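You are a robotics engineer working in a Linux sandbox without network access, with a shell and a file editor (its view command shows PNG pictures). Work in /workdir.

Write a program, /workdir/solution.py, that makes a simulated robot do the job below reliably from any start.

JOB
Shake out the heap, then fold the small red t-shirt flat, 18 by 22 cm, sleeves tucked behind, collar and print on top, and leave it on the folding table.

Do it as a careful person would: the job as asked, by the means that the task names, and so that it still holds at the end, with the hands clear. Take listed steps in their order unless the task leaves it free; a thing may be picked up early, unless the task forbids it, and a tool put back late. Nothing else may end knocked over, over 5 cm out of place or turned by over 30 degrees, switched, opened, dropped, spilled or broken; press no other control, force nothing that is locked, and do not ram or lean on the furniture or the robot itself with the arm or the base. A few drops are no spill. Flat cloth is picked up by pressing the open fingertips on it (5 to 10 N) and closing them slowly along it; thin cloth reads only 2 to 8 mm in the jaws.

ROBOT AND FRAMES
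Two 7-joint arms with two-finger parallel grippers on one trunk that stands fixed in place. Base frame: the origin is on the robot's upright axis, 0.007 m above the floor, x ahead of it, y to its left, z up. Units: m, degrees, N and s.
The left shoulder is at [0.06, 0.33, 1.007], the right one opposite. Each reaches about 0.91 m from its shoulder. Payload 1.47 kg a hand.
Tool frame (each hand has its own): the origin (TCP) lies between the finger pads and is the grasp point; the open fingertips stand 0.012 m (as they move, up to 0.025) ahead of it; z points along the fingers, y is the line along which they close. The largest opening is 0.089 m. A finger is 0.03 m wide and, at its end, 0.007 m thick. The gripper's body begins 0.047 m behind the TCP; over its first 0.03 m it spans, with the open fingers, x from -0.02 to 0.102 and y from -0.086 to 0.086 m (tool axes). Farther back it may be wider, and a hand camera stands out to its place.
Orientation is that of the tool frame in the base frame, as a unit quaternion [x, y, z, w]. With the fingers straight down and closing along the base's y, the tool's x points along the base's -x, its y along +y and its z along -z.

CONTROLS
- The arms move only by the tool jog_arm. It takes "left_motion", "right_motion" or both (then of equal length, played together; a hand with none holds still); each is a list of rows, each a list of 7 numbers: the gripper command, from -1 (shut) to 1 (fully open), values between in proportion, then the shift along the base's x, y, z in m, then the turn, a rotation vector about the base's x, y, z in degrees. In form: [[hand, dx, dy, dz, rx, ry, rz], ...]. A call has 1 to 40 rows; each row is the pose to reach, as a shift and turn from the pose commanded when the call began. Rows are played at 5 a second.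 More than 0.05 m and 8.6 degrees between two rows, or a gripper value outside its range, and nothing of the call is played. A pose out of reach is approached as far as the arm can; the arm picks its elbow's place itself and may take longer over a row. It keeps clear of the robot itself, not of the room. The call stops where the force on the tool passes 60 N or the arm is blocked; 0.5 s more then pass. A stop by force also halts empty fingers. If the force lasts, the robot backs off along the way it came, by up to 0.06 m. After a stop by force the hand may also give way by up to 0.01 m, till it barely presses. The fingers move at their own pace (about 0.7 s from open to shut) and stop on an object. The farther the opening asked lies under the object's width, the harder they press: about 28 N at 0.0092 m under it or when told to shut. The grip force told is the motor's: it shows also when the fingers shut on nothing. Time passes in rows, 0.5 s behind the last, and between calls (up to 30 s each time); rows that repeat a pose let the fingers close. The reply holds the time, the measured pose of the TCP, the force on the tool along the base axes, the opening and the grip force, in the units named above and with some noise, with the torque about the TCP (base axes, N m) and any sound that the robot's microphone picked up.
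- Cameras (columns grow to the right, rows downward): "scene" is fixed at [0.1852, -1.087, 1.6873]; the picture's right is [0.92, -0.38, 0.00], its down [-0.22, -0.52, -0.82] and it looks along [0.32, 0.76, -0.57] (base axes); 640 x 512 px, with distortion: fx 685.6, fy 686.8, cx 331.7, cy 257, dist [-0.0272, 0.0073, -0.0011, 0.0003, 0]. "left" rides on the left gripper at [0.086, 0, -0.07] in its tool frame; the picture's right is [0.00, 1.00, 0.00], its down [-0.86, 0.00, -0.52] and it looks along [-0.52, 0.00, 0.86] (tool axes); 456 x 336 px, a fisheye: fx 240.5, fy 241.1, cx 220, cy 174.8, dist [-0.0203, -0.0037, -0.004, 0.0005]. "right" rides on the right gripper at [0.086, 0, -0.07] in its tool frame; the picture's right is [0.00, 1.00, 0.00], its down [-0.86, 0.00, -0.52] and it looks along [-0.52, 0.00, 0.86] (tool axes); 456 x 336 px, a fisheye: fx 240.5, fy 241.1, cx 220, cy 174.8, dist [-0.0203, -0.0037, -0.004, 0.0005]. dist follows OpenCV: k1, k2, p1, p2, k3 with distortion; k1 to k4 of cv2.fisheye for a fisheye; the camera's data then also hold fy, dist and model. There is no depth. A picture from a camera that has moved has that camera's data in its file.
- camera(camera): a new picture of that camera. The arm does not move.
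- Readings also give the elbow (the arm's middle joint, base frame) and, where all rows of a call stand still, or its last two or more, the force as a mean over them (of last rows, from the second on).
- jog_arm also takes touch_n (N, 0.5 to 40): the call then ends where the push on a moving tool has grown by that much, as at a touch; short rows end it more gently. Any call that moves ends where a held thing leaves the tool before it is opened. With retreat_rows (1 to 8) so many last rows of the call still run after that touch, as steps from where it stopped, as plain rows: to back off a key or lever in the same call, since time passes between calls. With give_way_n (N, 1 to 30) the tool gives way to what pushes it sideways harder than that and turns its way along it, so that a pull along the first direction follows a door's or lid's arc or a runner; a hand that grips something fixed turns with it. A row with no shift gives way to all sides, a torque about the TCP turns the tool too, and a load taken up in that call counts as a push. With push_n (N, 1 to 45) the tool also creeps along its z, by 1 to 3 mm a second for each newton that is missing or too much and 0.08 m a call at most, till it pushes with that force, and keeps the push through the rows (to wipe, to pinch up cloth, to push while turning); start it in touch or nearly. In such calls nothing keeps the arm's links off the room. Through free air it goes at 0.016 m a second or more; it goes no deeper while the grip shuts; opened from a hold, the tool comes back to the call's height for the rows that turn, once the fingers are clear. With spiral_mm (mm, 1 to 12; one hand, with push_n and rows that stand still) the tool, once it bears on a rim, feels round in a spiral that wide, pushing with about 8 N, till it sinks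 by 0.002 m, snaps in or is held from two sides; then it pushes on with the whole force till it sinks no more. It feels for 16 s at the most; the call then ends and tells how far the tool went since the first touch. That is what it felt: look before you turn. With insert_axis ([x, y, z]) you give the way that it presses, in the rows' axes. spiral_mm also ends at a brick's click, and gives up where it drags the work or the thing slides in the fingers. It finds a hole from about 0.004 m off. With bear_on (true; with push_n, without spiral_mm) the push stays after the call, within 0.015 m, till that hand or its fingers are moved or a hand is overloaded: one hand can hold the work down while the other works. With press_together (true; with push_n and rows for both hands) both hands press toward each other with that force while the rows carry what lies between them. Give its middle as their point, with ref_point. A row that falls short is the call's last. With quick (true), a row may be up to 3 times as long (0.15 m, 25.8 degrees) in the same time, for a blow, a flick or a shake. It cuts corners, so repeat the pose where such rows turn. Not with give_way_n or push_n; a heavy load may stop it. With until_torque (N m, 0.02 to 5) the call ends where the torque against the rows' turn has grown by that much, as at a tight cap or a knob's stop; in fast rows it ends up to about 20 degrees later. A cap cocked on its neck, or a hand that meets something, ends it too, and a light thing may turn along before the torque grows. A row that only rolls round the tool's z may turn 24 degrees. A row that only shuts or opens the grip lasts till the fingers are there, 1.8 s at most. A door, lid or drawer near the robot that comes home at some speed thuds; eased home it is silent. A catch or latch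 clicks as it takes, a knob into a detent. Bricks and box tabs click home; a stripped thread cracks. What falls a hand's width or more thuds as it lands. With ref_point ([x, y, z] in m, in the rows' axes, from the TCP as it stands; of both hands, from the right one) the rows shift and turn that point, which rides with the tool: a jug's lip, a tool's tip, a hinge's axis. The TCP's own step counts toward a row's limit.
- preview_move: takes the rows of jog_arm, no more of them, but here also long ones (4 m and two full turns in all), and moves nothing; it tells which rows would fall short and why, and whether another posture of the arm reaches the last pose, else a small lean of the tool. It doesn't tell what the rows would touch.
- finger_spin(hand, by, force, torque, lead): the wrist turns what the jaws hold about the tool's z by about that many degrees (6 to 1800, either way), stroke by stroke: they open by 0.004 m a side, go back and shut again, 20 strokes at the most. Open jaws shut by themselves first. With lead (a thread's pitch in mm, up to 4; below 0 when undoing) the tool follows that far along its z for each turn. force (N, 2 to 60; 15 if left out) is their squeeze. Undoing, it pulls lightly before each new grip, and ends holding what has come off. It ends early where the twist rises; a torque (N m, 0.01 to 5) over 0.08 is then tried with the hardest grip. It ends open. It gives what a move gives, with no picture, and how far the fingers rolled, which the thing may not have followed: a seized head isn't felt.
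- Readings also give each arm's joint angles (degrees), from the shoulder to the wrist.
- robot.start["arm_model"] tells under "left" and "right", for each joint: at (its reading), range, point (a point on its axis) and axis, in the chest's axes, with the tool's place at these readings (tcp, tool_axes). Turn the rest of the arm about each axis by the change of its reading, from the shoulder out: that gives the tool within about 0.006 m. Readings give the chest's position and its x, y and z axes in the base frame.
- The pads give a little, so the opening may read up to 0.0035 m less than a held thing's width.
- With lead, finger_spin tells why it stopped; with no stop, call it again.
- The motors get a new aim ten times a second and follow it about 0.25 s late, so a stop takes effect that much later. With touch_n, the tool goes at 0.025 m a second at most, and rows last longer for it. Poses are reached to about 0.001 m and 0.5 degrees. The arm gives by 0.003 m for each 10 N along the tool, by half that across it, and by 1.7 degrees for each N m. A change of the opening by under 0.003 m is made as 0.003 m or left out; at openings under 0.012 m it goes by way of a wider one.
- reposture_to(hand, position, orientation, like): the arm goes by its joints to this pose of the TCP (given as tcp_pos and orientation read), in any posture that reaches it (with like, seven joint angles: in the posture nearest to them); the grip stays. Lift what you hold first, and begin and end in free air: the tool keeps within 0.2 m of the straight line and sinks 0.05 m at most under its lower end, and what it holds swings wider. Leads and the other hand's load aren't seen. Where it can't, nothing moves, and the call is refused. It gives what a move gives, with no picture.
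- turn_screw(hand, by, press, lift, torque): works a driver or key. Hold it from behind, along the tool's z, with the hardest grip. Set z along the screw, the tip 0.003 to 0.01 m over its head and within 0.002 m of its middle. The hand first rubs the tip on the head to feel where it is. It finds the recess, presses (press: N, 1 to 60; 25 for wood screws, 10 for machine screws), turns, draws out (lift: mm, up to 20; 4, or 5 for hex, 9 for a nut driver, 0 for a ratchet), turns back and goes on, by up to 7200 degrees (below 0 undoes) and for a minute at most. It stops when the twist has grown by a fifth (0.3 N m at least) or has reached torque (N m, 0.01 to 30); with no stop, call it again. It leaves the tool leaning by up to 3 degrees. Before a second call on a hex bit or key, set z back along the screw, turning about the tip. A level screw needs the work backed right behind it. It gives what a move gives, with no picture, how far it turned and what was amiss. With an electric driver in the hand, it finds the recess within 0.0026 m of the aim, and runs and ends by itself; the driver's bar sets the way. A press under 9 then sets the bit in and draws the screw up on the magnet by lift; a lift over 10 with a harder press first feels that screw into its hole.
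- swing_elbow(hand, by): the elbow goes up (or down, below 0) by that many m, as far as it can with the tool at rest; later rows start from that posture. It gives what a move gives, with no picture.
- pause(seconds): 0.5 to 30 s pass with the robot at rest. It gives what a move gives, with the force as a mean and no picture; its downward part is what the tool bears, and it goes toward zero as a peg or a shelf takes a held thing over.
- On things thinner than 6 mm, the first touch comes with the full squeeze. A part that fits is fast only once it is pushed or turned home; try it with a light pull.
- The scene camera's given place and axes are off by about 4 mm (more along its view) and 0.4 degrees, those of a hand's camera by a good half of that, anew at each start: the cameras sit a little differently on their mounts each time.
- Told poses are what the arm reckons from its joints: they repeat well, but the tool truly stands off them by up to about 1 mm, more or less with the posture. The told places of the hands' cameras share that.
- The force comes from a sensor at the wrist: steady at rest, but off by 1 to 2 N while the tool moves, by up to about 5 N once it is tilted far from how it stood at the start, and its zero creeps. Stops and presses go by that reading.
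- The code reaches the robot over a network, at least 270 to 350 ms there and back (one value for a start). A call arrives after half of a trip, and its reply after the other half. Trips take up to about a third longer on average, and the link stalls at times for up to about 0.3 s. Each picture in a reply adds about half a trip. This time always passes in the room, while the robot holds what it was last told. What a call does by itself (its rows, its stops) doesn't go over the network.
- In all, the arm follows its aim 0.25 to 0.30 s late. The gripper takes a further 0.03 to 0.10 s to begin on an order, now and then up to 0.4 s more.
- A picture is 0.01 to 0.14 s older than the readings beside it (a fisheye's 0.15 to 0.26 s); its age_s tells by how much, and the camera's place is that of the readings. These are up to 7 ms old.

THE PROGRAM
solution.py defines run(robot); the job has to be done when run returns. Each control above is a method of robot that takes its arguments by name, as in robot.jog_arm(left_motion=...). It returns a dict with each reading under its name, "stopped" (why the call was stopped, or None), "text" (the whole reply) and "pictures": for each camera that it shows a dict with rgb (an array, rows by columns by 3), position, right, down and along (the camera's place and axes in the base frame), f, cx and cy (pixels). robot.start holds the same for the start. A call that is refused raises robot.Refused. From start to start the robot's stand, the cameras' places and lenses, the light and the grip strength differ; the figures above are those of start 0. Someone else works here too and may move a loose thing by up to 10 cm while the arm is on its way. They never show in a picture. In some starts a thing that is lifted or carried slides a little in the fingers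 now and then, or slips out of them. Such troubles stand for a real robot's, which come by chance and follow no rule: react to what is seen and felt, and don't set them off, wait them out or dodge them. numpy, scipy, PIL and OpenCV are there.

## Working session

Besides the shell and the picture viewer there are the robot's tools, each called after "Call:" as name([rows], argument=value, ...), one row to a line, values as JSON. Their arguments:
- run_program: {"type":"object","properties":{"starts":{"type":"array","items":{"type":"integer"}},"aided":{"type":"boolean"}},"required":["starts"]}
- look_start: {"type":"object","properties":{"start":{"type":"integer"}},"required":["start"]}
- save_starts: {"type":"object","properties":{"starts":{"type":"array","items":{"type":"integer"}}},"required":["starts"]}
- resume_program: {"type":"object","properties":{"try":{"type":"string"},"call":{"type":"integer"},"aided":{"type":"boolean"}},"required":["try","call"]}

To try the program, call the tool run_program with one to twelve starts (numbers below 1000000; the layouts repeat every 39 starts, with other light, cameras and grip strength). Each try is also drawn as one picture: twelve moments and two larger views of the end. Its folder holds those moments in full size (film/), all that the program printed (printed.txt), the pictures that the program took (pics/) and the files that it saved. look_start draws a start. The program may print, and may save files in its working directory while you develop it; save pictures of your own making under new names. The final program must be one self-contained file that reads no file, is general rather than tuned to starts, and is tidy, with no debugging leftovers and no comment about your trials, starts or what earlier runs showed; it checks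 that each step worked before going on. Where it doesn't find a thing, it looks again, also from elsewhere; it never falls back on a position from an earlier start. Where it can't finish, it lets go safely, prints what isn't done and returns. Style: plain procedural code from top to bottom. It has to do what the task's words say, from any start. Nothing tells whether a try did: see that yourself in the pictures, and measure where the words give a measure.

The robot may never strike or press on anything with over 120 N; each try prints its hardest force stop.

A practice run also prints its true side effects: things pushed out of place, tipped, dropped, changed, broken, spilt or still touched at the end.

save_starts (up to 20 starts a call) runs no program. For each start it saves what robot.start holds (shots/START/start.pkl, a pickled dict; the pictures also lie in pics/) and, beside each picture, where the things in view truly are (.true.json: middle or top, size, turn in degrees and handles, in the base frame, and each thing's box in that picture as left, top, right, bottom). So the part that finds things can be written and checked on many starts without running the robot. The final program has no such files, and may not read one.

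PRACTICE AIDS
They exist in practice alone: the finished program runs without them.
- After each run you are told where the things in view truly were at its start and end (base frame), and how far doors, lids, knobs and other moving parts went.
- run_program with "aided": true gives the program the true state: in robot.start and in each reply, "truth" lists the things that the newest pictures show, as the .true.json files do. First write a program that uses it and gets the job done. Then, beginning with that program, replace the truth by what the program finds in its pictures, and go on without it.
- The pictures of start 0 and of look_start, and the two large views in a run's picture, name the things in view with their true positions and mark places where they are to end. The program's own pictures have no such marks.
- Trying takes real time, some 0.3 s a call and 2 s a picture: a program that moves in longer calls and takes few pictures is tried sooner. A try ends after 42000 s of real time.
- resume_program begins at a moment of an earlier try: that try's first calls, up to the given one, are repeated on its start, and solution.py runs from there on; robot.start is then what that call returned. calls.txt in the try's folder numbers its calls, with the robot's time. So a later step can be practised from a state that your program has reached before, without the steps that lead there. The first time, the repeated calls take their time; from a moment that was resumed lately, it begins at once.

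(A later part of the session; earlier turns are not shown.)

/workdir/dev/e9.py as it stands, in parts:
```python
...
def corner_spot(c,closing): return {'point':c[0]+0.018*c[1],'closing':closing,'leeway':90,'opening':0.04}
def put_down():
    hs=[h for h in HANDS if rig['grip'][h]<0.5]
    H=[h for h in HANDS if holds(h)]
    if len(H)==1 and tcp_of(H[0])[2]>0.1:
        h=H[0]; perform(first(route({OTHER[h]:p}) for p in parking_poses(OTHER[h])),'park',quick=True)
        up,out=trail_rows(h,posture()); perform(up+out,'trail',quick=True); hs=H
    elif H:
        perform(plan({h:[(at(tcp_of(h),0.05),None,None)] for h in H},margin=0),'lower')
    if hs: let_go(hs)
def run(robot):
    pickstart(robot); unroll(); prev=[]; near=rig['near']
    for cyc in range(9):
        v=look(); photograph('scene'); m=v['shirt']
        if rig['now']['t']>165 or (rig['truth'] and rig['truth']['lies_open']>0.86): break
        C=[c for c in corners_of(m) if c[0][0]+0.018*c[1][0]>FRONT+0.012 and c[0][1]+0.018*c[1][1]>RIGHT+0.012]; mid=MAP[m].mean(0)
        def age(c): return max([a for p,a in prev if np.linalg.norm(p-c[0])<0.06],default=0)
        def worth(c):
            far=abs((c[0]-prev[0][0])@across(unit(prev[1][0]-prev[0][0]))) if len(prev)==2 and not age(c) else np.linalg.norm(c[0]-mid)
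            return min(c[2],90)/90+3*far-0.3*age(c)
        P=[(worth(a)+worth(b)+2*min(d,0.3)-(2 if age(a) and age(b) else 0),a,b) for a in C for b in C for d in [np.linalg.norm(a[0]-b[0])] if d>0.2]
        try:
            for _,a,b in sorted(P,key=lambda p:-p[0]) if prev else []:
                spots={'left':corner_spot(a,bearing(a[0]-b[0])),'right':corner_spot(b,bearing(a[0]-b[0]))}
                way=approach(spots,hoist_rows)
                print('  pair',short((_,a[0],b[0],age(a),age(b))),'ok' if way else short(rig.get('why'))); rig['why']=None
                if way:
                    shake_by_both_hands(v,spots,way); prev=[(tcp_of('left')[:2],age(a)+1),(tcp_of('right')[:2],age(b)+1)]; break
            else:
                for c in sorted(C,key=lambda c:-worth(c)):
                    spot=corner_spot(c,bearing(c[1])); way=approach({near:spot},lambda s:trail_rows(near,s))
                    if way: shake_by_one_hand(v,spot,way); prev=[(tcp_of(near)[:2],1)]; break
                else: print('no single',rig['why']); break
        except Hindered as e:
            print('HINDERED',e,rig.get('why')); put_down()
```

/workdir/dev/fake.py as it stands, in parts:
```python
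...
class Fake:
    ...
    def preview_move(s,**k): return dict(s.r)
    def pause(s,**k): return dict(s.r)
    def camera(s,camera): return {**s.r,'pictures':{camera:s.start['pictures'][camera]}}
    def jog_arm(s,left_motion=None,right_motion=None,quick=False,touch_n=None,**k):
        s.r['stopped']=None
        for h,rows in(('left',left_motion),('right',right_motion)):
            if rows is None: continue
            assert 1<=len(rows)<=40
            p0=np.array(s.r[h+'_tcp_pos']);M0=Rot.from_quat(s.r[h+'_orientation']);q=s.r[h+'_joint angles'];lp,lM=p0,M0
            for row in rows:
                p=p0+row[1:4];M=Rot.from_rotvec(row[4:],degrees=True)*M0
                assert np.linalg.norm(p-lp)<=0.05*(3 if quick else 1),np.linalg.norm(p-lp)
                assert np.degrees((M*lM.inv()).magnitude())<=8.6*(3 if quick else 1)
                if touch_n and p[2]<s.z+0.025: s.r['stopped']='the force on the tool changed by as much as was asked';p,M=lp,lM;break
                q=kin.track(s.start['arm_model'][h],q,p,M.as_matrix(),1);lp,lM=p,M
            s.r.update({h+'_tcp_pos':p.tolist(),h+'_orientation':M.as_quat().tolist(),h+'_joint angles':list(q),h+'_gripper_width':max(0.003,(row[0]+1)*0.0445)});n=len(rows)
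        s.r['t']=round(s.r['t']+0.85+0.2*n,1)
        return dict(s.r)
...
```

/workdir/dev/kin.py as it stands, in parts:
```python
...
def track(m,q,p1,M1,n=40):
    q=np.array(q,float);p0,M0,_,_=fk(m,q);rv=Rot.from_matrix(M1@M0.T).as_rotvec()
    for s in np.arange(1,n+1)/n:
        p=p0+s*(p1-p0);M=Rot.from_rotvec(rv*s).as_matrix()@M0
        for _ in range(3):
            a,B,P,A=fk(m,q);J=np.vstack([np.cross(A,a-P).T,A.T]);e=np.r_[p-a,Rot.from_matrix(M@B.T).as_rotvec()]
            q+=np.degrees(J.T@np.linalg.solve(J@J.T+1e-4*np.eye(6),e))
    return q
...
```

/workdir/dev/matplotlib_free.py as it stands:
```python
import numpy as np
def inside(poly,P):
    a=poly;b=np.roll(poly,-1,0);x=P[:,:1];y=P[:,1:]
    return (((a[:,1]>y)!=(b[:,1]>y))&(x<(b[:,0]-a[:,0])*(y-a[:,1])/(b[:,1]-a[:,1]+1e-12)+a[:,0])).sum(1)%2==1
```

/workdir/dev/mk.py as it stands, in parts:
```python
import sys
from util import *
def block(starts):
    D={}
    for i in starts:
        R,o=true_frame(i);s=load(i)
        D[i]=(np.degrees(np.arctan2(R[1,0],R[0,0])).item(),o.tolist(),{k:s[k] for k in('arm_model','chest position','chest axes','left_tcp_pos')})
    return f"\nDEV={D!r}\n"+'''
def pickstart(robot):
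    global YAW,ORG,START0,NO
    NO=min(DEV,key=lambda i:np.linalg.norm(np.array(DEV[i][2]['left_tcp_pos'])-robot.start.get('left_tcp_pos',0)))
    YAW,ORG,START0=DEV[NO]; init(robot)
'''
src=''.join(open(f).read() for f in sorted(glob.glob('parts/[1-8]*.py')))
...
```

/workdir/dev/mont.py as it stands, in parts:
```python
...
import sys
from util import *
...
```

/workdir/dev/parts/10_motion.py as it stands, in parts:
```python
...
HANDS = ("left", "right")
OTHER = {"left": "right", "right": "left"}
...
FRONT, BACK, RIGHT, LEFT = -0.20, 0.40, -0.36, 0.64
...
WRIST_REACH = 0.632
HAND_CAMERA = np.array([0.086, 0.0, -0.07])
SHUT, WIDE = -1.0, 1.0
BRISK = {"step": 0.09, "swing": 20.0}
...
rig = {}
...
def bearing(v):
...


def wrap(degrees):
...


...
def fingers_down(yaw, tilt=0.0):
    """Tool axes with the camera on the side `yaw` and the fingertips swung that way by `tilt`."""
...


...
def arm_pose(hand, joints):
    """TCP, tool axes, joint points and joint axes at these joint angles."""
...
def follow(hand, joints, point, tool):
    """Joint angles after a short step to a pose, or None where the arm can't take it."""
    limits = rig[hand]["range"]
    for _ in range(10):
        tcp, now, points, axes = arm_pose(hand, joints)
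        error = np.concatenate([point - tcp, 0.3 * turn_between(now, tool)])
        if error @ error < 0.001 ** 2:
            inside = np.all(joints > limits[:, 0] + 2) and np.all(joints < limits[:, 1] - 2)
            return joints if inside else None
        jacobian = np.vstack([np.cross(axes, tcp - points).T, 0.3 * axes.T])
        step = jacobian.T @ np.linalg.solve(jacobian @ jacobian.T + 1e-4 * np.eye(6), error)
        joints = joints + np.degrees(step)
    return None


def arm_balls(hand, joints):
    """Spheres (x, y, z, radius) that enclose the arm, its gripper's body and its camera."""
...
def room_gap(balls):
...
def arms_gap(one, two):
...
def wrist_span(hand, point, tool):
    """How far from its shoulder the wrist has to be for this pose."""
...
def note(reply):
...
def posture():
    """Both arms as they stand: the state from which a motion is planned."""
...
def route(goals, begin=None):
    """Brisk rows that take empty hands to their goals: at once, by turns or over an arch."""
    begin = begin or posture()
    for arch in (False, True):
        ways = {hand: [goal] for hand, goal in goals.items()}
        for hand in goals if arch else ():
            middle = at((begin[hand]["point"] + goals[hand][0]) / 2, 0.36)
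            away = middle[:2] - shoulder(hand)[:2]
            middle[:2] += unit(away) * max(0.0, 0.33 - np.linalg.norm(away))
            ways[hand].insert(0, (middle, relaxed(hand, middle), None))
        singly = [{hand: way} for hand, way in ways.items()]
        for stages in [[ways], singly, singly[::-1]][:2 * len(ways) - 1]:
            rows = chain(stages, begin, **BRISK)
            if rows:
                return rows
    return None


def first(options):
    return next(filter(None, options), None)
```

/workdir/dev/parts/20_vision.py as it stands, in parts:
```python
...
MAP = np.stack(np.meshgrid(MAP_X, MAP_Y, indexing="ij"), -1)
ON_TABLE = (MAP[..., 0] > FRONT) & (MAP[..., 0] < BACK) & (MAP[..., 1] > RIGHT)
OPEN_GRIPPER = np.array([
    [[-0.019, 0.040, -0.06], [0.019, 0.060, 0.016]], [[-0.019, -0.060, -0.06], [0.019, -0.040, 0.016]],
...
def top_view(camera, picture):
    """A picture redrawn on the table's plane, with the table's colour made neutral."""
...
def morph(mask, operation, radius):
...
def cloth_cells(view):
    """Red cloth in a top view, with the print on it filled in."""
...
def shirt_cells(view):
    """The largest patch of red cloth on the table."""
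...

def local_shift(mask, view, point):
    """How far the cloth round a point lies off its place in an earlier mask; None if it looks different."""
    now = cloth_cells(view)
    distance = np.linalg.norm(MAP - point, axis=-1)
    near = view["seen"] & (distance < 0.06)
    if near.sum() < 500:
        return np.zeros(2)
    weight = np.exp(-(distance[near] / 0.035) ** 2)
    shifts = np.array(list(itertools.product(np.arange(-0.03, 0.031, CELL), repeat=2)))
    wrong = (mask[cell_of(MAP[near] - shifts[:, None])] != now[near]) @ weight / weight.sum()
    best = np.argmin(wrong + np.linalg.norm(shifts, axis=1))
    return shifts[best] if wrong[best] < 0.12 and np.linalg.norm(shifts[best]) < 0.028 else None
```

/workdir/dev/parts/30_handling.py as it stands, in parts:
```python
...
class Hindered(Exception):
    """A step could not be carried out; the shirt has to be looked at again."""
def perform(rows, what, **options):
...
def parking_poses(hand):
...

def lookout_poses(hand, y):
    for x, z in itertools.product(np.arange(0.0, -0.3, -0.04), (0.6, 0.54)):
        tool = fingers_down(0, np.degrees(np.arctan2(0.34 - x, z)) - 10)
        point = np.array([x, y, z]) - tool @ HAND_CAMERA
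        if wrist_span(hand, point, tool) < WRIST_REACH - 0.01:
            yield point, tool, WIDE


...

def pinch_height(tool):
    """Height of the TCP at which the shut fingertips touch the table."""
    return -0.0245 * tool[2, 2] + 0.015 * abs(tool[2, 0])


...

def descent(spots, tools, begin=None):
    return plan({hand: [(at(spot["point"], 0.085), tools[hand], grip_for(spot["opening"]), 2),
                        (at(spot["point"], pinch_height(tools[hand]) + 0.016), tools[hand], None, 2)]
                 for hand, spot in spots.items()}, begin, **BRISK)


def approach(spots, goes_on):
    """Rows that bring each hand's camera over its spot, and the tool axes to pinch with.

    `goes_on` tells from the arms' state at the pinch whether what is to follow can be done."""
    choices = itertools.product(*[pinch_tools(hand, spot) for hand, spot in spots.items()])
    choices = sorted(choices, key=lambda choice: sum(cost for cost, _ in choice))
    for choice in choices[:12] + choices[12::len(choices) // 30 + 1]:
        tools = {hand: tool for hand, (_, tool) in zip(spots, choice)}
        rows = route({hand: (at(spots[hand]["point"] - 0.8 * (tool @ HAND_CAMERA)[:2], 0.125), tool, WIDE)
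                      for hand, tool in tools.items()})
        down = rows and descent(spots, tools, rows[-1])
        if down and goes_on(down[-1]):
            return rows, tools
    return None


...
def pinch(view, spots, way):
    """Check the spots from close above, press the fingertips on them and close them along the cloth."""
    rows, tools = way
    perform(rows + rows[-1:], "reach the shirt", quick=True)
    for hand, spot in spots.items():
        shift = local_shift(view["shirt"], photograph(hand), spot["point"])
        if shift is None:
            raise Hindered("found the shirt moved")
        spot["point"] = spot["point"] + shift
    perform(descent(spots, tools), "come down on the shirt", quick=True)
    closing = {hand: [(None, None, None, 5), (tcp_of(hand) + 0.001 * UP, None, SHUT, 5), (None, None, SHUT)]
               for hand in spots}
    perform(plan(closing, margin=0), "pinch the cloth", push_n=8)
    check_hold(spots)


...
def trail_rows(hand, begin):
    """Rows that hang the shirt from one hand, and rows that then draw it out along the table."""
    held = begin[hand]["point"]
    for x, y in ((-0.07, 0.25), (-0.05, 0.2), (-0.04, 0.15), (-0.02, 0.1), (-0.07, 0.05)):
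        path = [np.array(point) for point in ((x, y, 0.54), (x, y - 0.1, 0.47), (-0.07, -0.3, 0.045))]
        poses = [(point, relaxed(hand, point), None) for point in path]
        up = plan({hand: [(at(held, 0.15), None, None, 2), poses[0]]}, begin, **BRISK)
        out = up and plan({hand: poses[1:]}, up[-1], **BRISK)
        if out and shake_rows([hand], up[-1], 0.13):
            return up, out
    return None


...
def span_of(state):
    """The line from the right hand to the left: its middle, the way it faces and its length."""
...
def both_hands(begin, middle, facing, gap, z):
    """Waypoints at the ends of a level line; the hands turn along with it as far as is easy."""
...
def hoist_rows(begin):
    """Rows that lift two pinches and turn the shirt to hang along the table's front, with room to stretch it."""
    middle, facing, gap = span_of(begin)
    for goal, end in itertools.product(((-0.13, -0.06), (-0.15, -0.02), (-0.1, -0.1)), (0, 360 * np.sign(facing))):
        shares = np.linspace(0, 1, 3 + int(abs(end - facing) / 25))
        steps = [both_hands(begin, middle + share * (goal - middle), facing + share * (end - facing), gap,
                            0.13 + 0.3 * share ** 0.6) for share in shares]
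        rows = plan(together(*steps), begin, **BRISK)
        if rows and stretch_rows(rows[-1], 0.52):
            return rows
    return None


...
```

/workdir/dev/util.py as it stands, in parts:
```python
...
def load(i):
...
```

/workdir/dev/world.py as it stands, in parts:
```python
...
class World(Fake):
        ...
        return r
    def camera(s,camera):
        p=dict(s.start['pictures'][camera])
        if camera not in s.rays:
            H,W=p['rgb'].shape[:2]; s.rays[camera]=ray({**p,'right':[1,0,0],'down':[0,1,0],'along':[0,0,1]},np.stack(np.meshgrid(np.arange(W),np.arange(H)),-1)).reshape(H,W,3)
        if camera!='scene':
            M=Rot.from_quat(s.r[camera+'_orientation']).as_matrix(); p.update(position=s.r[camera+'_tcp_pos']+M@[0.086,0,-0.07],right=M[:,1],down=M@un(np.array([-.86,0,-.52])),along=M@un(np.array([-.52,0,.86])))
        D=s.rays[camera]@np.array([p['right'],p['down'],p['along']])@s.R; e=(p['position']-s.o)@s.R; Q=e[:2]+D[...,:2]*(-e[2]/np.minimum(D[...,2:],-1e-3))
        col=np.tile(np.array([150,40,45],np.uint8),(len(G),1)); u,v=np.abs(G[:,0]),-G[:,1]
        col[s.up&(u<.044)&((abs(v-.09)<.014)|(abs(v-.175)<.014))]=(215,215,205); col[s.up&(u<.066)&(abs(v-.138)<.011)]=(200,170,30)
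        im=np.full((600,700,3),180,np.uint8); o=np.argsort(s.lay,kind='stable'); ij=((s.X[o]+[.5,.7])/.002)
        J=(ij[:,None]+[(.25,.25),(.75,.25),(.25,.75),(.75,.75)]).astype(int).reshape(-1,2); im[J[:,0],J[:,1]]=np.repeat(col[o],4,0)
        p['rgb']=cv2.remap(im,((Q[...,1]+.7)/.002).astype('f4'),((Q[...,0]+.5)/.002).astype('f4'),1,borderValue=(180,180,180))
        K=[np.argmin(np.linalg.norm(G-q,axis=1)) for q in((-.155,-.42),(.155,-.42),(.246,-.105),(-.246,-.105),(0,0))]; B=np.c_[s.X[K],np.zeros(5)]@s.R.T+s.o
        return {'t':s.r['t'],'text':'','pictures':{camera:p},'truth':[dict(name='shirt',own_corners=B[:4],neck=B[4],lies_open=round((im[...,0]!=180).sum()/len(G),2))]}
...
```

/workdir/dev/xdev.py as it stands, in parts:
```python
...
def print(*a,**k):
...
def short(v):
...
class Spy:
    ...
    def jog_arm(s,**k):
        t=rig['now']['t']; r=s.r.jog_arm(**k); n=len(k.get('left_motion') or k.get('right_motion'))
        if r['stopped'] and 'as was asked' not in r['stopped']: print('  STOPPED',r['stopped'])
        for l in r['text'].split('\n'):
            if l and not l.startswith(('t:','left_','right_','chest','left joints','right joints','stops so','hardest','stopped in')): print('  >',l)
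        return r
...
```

```bash
cd /workdir/dev && python3 dv.py 3 500 /tmp/fake/w_start0/s00[46]* /tmp/fake/w_start1/s00[46]* $(ls /tmp/fake/w_start10/s0* | grep -v scene | tail -2); tail -4 /tmp/fake/w_start5/log.txt
```

```text
  pair (3.666 [-0.071, -0.328] [-0.11, 0.16] 1 0) ok
33s/2 pinch l[-0.07, -0.312, 0.045]w3.0 r[-0.11, 0.144, 0.045]w3.0
HINDERED found no safe way to lift the shirt ('arms', array([-0.06957321,  0.13912213,  0.17013708]))
34s/2 let_go l[-0.07, -0.312, 0.05]w3.0 r[-0.11, 0.144, 0.05]w3.0
```

View /workdir/pics/a.png

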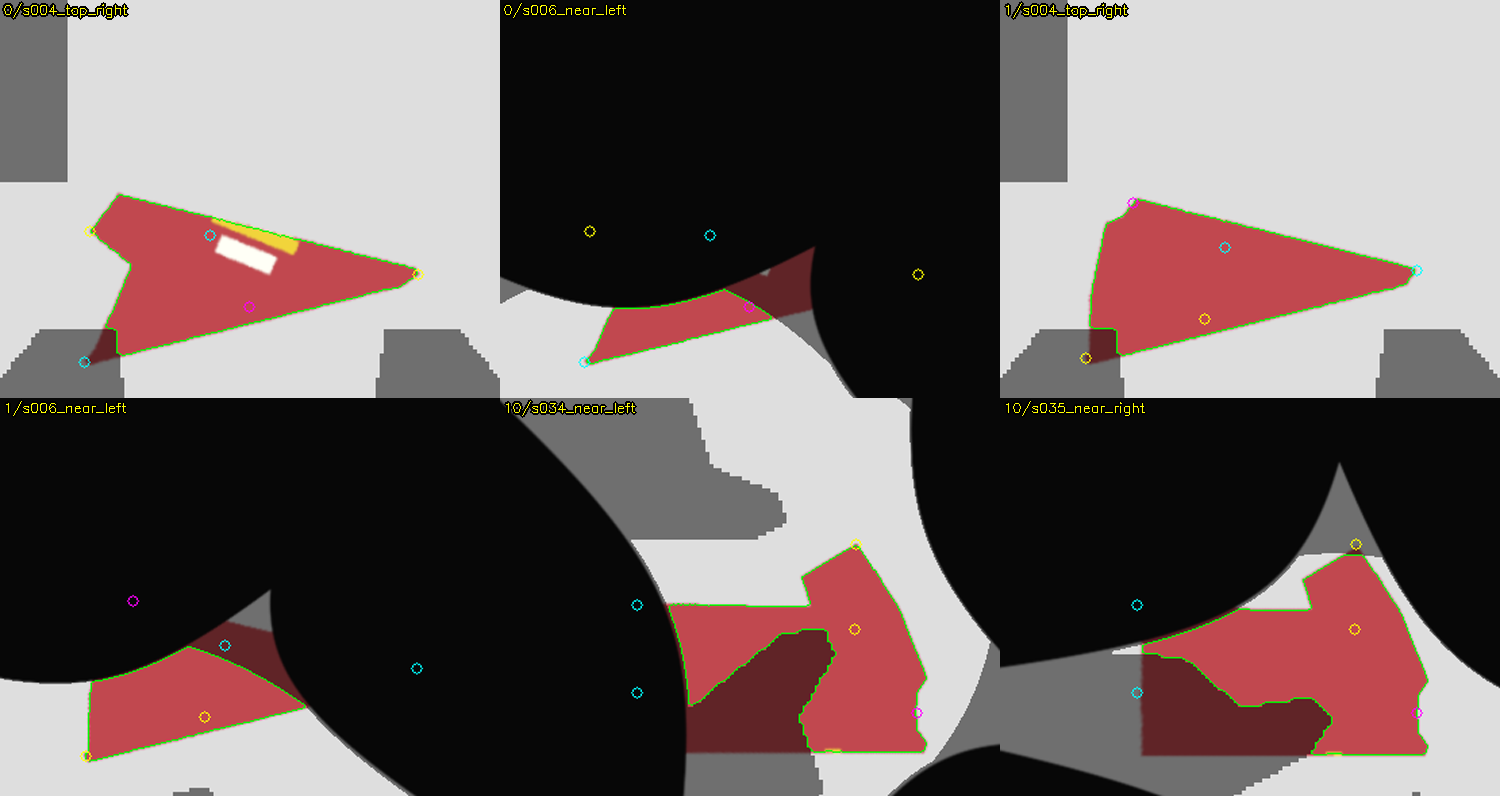

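```bash
cd /workdir/dev && python3 - <<'E'
s=open('parts/20_vision.py').read()
s=s.replace('''def local_shift(mask, view, point):
    """How far the cloth round a point lies off its place in an earlier mask; None if it looks different."""
    now = cloth_cells(view)''','''def local_shift(earlier, view, point):
    """How far the cloth round a point lies off its place in an earlier view; None if it looks different."""
    mask, now = earlier["shirt"], cloth_cells(view)''').replace('near = view["seen"] & (distance < 0.06)','near = view["seen"] & earlier["seen"] & (distance < 0.06)')
open('parts/20_vision.py','w').write(s)
s=open('parts/30_handling.py').read()
s=s.replace('local_shift(view["shirt"], ','local_shift(view, ')
a=s.index('def lookout_poses'); b=s.index('def pinch_height')
s=s[:a]+'''def lookout_poses(hand, nearest, y):
    """Poses from which the hand's camera sees the table from x = `nearest` on, past its own fingers."""
    for x, z in itertools.product(np.arange(0.0, -0.3, -0.04), (0.66, 0.62, 0.56)):
        tool = fingers_down(0, 39 - np.degrees(np.arctan2(x - nearest, z)))
        point = np.array([x, y, z]) - tool @ HAND_CAMERA
        if wrist_span(hand, point, tool) < WRIST_REACH - 0.005:
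            yield point, tool, WIDE


def photograph(camera):
    return top_view(camera, rig["robot"].camera(camera=camera)["pictures"][camera])


def view_from(nearest, y):
    near, far = rig["near"], OTHER[rig["near"]]
    rows = first(route({near: lookout, far: parking})
                 for lookout in lookout_poses(near, nearest, y) for parking in parking_poses(far))
    perform(rows and rows + rows[-1:], "look at the table", quick=True)
    return photograph(near)


def look():
    """The table from above with the shirt marked; a second picture fills in what the first one misses."""
    view = view_from(FRONT - 0.03, -0.07)
    shirt = shirt_cells(view)
    cut = morph(shirt, cv2.MORPH_DILATE, 0.004) & ~view["seen"] & ~UNDER_WARMER
    if cut.sum() > 30:
        x, y = MAP[cut].mean(0)
        other = view_from(FRONT + (0.1 if x > 0.1 else -0.1), np.clip(y, -0.15, 0.12))
        view["tone"] = np.where(view["seen"][..., None], view["tone"], other["tone"])
        view["seen"] |= other["seen"]
        shirt = shirt_cells(view)
    return {**view, "shirt": shirt}


'''+s[b:]
s=s.replace('''        if down and goes_on(down[-1]):
''','''        onward = down and goes_on(down[-1])
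        if onward and all(arms_gap(*(arm_balls(hand, row[hand]["joints"]) for hand in HANDS)) > 0.025
                          for row in down + onward):
''').replace("`goes_on` tells from the arms' state at the pinch whether what is to follow can be done.","`goes_on` plans, from the arms' state at the pinch, what is to follow; that has to be possible too.")
s=s.replace('''    for goal, end in itertools.product(((-0.13, -0.06), (-0.15, -0.02), (-0.1, -0.1)), (0, 360 * np.sign(facing))):
        shares = np.linspace(0, 1, 3 + int(abs(end - facing) / 25))
        steps = [both_hands(begin, middle + share * (goal - middle), facing + share * (end - facing), gap,
                            0.13 + 0.3 * share ** 0.6) for share in shares]
''','''    for goal in ((-0.13, -0.06), (-0.15, -0.02), (-0.1, -0.1)):
        steps = [both_hands(begin, middle + share * (goal - middle), (1 - share) * facing, gap,
                            0.13 + 0.3 * share ** 0.6) for share in np.linspace(0, 1, 3 + int(abs(facing) / 25))]
''')
s=s.replace("(-0.07, -0.3, 0.045)","(-0.06, -0.29, 0.045)").replace("((-0.07, 0.25),","((-0.06, 0.25),")
open('parts/30_handling.py','w').write(s)
s=open('parts/20_vision.py').read()
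s=s.replace("OPEN_GRIPPER =","UNDER_WARMER = (MAP[..., 0] > 0.06) & (MAP[..., 1] > 0.195)\nOPEN_GRIPPER =")
open('parts/20_vision.py','w').write(s)
s=open('e9.py').read()
s=s.replace("lambda s:trail_rows(near,s)","lambda s:(trail_rows(near,s) or [None,None])[1]")
s=s.replace("if d>0.2]","if d>0.2 and abs(wrap(bearing(a[0]-b[0])-90+YAW))<115]")
open('e9.py','w').write(s)
E
python3 mk.py e9.py 0 1 2 3 4 5 6 7 8 10 11 20 && time (python3 world.py 0 3 1 4 5 6 & python3 world.py 2 7 8 10 11 20; wait); grep -c let_go /tmp/fake/w_start*/log.txt | xargs; grep HIND /tmp/fake/w_start*/log.txt | sort | uniq -c; grep -h " ok" /tmp/fake/w_start{3,5,6,11,20}/log.txt; grep -h "no single" /tmp/fake/*/log.txt
```

```text
start 2 r/solution.py", line 804, in run
    print('HINDERED',e,rig.get('why')); put_down()
                                        ~~~~~~~~^^
  File "/workdir/solution.py", line 778, in put_down
    perform(plan({h:[(at(tcp_of(h),0.05),None,None)] for h in H},margin=0),'lower')
    ~~~~~~~^^^^^^^^^^^^^^^^^^^^^^^^^^^^^^^^^^^^^^^^^^^^^^^^^^^^^^^^^^^^^^^^^^^^^^^^
  File "/workdir/solution.py", line 467, in perform
    raise Hindered("found no safe way to " + what)
sol.Hindered: found no safe way to lower

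start 6 in run
    v=look(); photograph('scene'); m=v['shirt']
  File "/workdir/solution.py", line 502, in look
    view = view_from(FRONT - 0.03, -0.07)
  File "/workdir/solution.py", line 496, in view_from
    perform(rows and rows + rows[-1:], "look at the table", quick=True)
    ~~~~~~~^^^^^^^^^^^^^^^^^^^^^^^^^^^^^^^^^^^^^^^^^^^^^^^^^^^^^^^^^^^^
  File "/workdir/solution.py", line 467, in perform
    raise Hindered("found no safe way to " + what)
sol.Hindered: found no safe way to look at the table

/tmp/fake/w_start0/log.txt:3 /tmp/fake/w_start1/log.txt:4 /tmp/fake/w_start10/log.txt:3 /tmp/fake/w_start11/log.txt:3 /tmp/fake/w_start2/log.txt:2 /tmp/fake/w_start20/log.txt:3 /tmp/fake/w_start3/log.txt:3 /tmp/fake/w_start4/log.txt:3 /tmp/fake/w_start5/log.txt:3 /tmp/fake/w_start6/log.txt:1 /tmp/fake/w_start7/log.txt:4 /tmp/fake/w_start8/log.txt:3
      1 /tmp/fake/w_start2/log.txt:HINDERED found no safe way to stretch the shirt ('right', 'reach', array([-0.13      , -0.23652447,  0.43      ]))
      1 /tmp/fake/w_start5/log.txt:HINDERED found no safe way to come down on the shirt ('left', 'room', array([0.10548844, 0.03778109, 0.0405    ]))
      1 /tmp/fake/w_start6/log.txt:HINDERED found no safe way to come down on the shirt ('left', 'reach', array([-0.18458607,  0.0685588 ,  0.105     ]))
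  pair (3.292 [-0.056, -0.338] [-0.145, 0.011] 1 0) ok
  pair (3.545 [0.14, -0.114] [-0.188, -0.236] 0 1) ok
  pair (3.667 [-0.099, 0.17] [-0.06, -0.318] 0 1) ok
  pair (3.885 [0.119, 0.045] [-0.171, 0.206] 0 1) ok
  pair (3.885 [0.119, 0.045] [-0.171, 0.206] 0 1) ok
  pair (3.520 [-0.157, 0.051] [-0.067, -0.296] 0 1) ok
  pair (3.596 [-0.107, 0.152] [-0.061, -0.3] 0 1) ok
  pair (3.717 [-0.178, 0.182] [0.087, 0.049] 1 0) ok
  pair (3.592 [-0.132, 0.136] [-0.062, -0.314] 0 1) ok
  pair (3.814 [-0.182, 0.183] [0.09, 0.062] 1 0) ok
real	0m22.244s
user	0m36.322s
sys	0m1.838s
```

```bash
cd /workdir/dev && python3 - <<'E'
import pickle,glob,numpy as np
for s in (2,6,20):
  for f in sorted(glob.glob(f'/tmp/fake/w_start{s}/s*pkl')):
    if 'scene' in f: continue
    r=pickle.load(open(f,'rb'))['r']; print(f[-24:],np.round(r['left_joint angles']),np.round(r['right_joint angles']))
E
sed -i 's/def put_down():/def put_down():\n    print(*[np.round(rig["now"][h+"_joint angles"]) for h in HANDS])/' e9.py; python3 mk.py e9.py 2 && python3 world.py 2 >/dev/null; tail -5 /tmp/fake/w_start2/log.txt
```

```text
tart2/s001_top_right.pkl [ 47. -23.  13. 119.   5.  84.  -5.] [-30.  -4.  21.  64. -10. 106.  36.]
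art2/s003_near_right.pkl [ 47. -23.  13. 119.   5.  84.  -5.] [-30. -16.  16. 132.   5.  64.  19.]
tart2/s004_top_right.pkl [ 47. -23.  13. 119.   5.  84.  -5.] [-62.  -5.  48.  64.  -6. 106.  34.]
tart2/s006_near_left.pkl [ 50.  38.  11.  74. -26.  44.  38.] [-70. -39.  14. 148.   9.  70. -27.]
art2/s007_near_right.pkl [ 50.  38.  11.  74. -26.  44.  38.] [-70. -39.  14. 148.   9.  70. -27.]
tart2/s008_top_right.pkl [ -5. -39.  46. 117.  27.  92. -27.] [-85. -10.  64.  64.   2. 105.  29.]
tart2/s010_near_left.pkl [-94. -47. 122.  71.  36.  67.   9.] [-63.  35.  56.  83. -29.  77. -26.]
art2/s011_near_right.pkl [-94. -47. 122.  71.  36.  67.   9.] [-63.  35.  56.  83. -29.  77. -26.]
start6/s001_top_left.pkl [-32.   2.  48.  58. -21. 110.  56.] [ 24. -25.  22. 117.   9.  86.  -9.]
tart6/s003_near_left.pkl [-36. -15.  48. 125.  12.  66.  12.] [ 24. -25.  22. 117.   9.  86.  -9.]
start6/s004_top_left.pkl [-60.   6.  83.  58. -27. 112.  59.] [ 24. -25.  22. 117.   9.  86.  -9.]
tart6/s006_near_left.pkl [  2.   7. 183. -82.  -0. 270. 234.] [ 22.  46.  24.  68.   5.  31. -33.]
art6/s007_near_right.pkl [  2.   7. 183. -82.  -0. 270. 234.] [ 22.  46.  24.  68.   5.  31. -33.]
art20/s001_top_right.pkl [ 46. -25.  22. 118.   9.  86.  -9.] [-34. -20.  -1.  66.  -3. 115.   6.]
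rt20/s003_near_right.pkl [ 46. -25.  22. 118.   9.  86.  -9.] [-14. -29.  -7. 142.  -4.  68. -49.]
art20/s004_top_right.pkl [ 46. -25.  22. 118.   9.  86.  -9.] [-34. -20.  -1.  66.  -3. 115.   6.]
art20/s006_near_left.pkl [ 53.  37.  26.  70. -27.  66.  47.] [-39. -42. -38. 143. -25.  75. -28.]
rt20/s007_near_right.pkl [ 53.  37.  26.  70. -27.  66.  47.] [-39. -42. -38. 143. -25.  75. -28.]
art20/s008_top_right.pkl [ 64. -23.   8. 118.   3.  85.  -3.] [-34. -20.  -1.  66.  -3. 115.   6.]
art20/s010_near_left.pkl [61. 30.  8. 74. -4. 76. 47.] [-21. -14.  -7. 129.  -2.  65. -35.]
rt20/s011_near_right.pkl [61. 30.  8. 74. -4. 76. 47.] [-21. -14.  -7. 129.  -2.  65. -35.]
art20/s012_top_right.pkl [ 26. -30.  36. 117.  17.  88. -17.] [-34. -20.  -1.  66.  -3. 115.   6.]
  pair (3.638 [-0.188, 0.145] [0.157, 0.019] 1 0) ok
52s/2 pinch l[-0.176, 0.136, 0.045]w3.0 r[0.139, 0.017, 0.041]w3.0
55s/2 stretch l[-0.13, 0.108, 0.43]w3.0 r[-0.13, -0.228, 0.43]w3.0
HINDERED found no safe way to stretch the shirt ('right', 'reach', array([-0.13      , -0.23652447,  0.43      ]))
[-102.  -33.  136.   63.   42.   27.  -66.] [-184.   41.  168.  103.  -14.   96.   30.]
```

```bash
cd /workdir/dev && cat kin.py | head -40; python3 - <<'E'
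s=open('parts/10_motion.py').read()
s=s.replace('''    limits = rig[hand]["range"]
    for _ in range(10):''','''    limits = rig[hand]["range"]
    joints = joints * [1, 1, 0.92, 1, 1, 1, 1]  # the controller lets the upper arm's roll relax
    for _ in range(10):''')
s+='''

def roomy(rows):
    """Whether rows keep so clear of the other arm and the joints' ends that small changes won't matter."""
    for row in rows:
        balls = [arm_balls(hand, row[hand]["joints"]) for hand in HANDS]
        slack = min(np.abs(rig[hand]["range"].T - row[hand]["joints"]).min() for hand in HANDS)
        if arms_gap(*balls) < 0.025 or slack < 15:
            return False
    return True


def unwind(hand, point, tool):
    """Go to a pose by the joints, ending in the arm's plain posture; tells whether that could be done."""
    plain = min((np.array([angle, 0, 0, 90, 0, 90, 0.0]) for angle in range(-150, 151, 5)),
                key=lambda joints: np.linalg.norm(arm_pose(hand, joints)[0] - point))
    goal, state = follow(hand, plain, point, tool), posture()
    if goal is None:
        return False
    other = arm_balls(OTHER[hand], state[OTHER[hand]]["joints"])
    gaps = [min(room_gap(balls), arms_gap(balls, other))
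            for balls in (arm_balls(hand, joints) for joints in np.linspace(state[hand]["joints"], goal, 20))]
    if min(gaps) < min(0.02, gaps[0] - 0.002):
        return False
    try:
        reply = rig["robot"].reposture_to(hand=hand, position=(rig["axes"] @ point + rig["origin"]).tolist(),
                                          orientation=Rotation.from_matrix(rig["axes"] @ tool).as_quat().tolist(),
                                          like=goal.tolist())
    except rig["robot"].Refused:
        return False
    return not note(reply)["stopped"]
'''
open('parts/10_motion.py','w').write(s)
s=open('parts/30_handling.py').read()
s=s.replace('''    perform(rows and rows + rows[-1:], "look at the table", quick=True)
    return photograph(near)''','''    if rows:
        perform(rows + rows[-1:], "look at the table", quick=True)
    for hand, poses in ((far, parking_poses(far)), (near, lookout_poses(near, nearest, y))):
        if not rows or abs(rig["now"][hand + "_joint angles"][2]) > 50:
            if not any(unwind(hand, point, tool) for point, tool, _ in poses) and not rows:
                raise Hindered("found no safe way to look at the table")
    return photograph(near)''')
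s=s.replace('''        if onward and all(arms_gap(*(arm_balls(hand, row[hand]["joints"]) for hand in HANDS)) > 0.025
                          for row in down + onward):''','''        if onward and roomy(down + onward):''')
s=s.replace('def descent(spots, tools, begin=None):','def descent(spots, tools, begin, margin):').replace("for hand, spot in spots.items()}, begin, **BRISK)","for hand, spot in spots.items()}, begin, margin=margin, **BRISK)")
s=s.replace("descent(spots, tools, rows[-1])","descent(spots, tools, rows[-1], 0.016)").replace("perform(descent(spots, tools),","perform(descent(spots, tools, posture(), 0.004),")
open('parts/30_handling.py','w').write(s)
s=open('xdev.py').read()
s=s.replace("""n=len(k.get('left_motion') or k.get('right_motion'))""","""keep=lambda d:{a:b for a,b in d.items() if a.startswith(('left_','right_')) or a in('t','stopped')}
        with open('jogs.pk','ab') as f: pickle.dump((keep(rig['now']),k,keep(r)),f)""")
s=s.replace("    def camera(s,camera):","""    def reposture_to(s,**k):
        print('  reposture',k['hand'],rig['now'][k['hand']+'_joint angles'],np.round(k['like']),rig['now']['t']); r=s.r.reposture_to(**k); print('    ->',r[k['hand']+'_joint angles'],r['t'],r['stopped']); return r
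    def camera(s,camera):""")
open('xdev.py','w').write(s)
s=open('fake.py').read()
s=s.replace("q=kin.track(s.start['arm_model'][h],q,","q=kin.track(s.start['arm_model'][h],np.array(q)*[1,1,.93,1,1,1,1],")
s=s.replace("    def pause(","""    def reposture_to(s,hand,position,orientation,like):
        s.r.update({hand+'_tcp_pos':position,hand+'_orientation':orientation,hand+'_joint angles':np.round(like,1).tolist(),'stopped':None}); return dict(s.r)
    def pause(""").replace("h+'_joint angles':list(q)","h+'_joint angles':np.round(q,1).tolist()")
open('fake.py','w').write(s)
E
python3 mk.py e9.py 0 1 2 3 4 5 6 7 8 10 11 20 && time (python3 world.py 0 3 1 4 5 6 & python3 world.py 2 7 8 10 11 20; wait); grep -c let_go /tmp/fake/w_start*/log.txt | xargs; grep -e HIND -e repost /tmp/fake/w_start*/log.txt | sort | uniq -c; grep -h "no single" /tmp/fake/*/log.txt
```

```text
import numpy as np
from scipy.spatial.transform import Rotation as Rot
def rotm(a,t):
    K=np.array([[0,-a[2],a[1]],[a[2],0,-a[0]],[-a[1],a[0],0]])
    return np.eye(3)+np.sin(t)*K+(1-np.cos(t))*K@K
def fk(m,q):
    R=np.eye(3);t=np.array([0,0,1.007]);P=[];A=[]
    for i in range(7):
        p=np.array(m['point'][i]);a=np.array(m['axis'][i]);a/=np.linalg.norm(a)
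        P.append(R@p+t);A.append(R@a)
        Q=rotm(a,np.radians(q[i]-m['at'][i])); t=t+R@(p-Q@p); R=R@Q
    return R@np.array(m['tcp'])+t,R@np.array(m['tool_axes']).T,np.array(P),np.array(A)
def track(m,q,p1,M1,n=40):
    q=np.array(q,float);p0,M0,_,_=fk(m,q);rv=Rot.from_matrix(M1@M0.T).as_rotvec()
    for s in np.arange(1,n+1)/n:
        p=p0+s*(p1-p0);M=Rot.from_rotvec(rv*s).as_matrix()@M0
        for _ in range(3):
            a,B,P,A=fk(m,q);J=np.vstack([np.cross(A,a-P).T,A.T]);e=np.r_[p-a,Rot.from_matrix(M@B.T).as_rotvec()]
            q+=np.degrees(J.T@np.linalg.solve(J@J.T+1e-4*np.eye(6),e))
    return q
if __name__=='__main__':
    from util import *
    s=load(0);np.set_printoptions(precision=3,suppress=True)
    for h in ['left','right']:
        m=s['arm_model'][h];q=m['at']
        print(*fk(m,np.zeros(7)),sep='\n')
        for f in ['s002_right','s003_scene','s006_scene']:
            r=pickle.load(open(f'/workdir/runs/004_start0/{f}.pkl','rb'))['r']
            q2=track(m,q,np.array(r[h+'_tcp_pos']),Rot.from_quat(r[h+'_orientation']).as_matrix())
            q=r[h+'_joint angles'];F=fk(m,q);print(h,q2.round(1),q,F[0]-r[h+'_tcp_pos'],np.linalg.norm(F[2][4]-F[2][0]))
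/tmp/fake/w_start0/log.txt:3 /tmp/fake/w_start1/log.txt:4 /tmp/fake/w_start10/log.txt:3 /tmp/fake/w_start11/log.txt:3 /tmp/fake/w_start2/log.txt:3 /tmp/fake/w_start20/log.txt:3 /tmp/fake/w_start3/log.txt:3 /tmp/fake/w_start4/log.txt:3 /tmp/fake/w_start5/log.txt:3 /tmp/fake/w_start6/log.txt:4 /tmp/fake/w_start7/log.txt:4 /tmp/fake/w_start8/log.txt:3
real	0m34.031s
user	0m48.429s
sys	0m2.304s
```

```bash
cd /workdir/dev && cat >> e9.py <<'E'
_ls=lay_sites
def lay_sites(gap,depth):
    photograph('scene'); return _ls(gap,depth)
_fr=fling_rows
def fling_rows(b,*a):
    r=_fr(b,*a)
    if r: print('  fling',short(a)); rig['memo']=dict(site=a,gap=span_of(b)[2])
    return r
E
python3 mk.py e9.py 0 1 2 3 4 5 6 7 8 10 11 20 && python3 world.py 0
```

```text
(no output)
```

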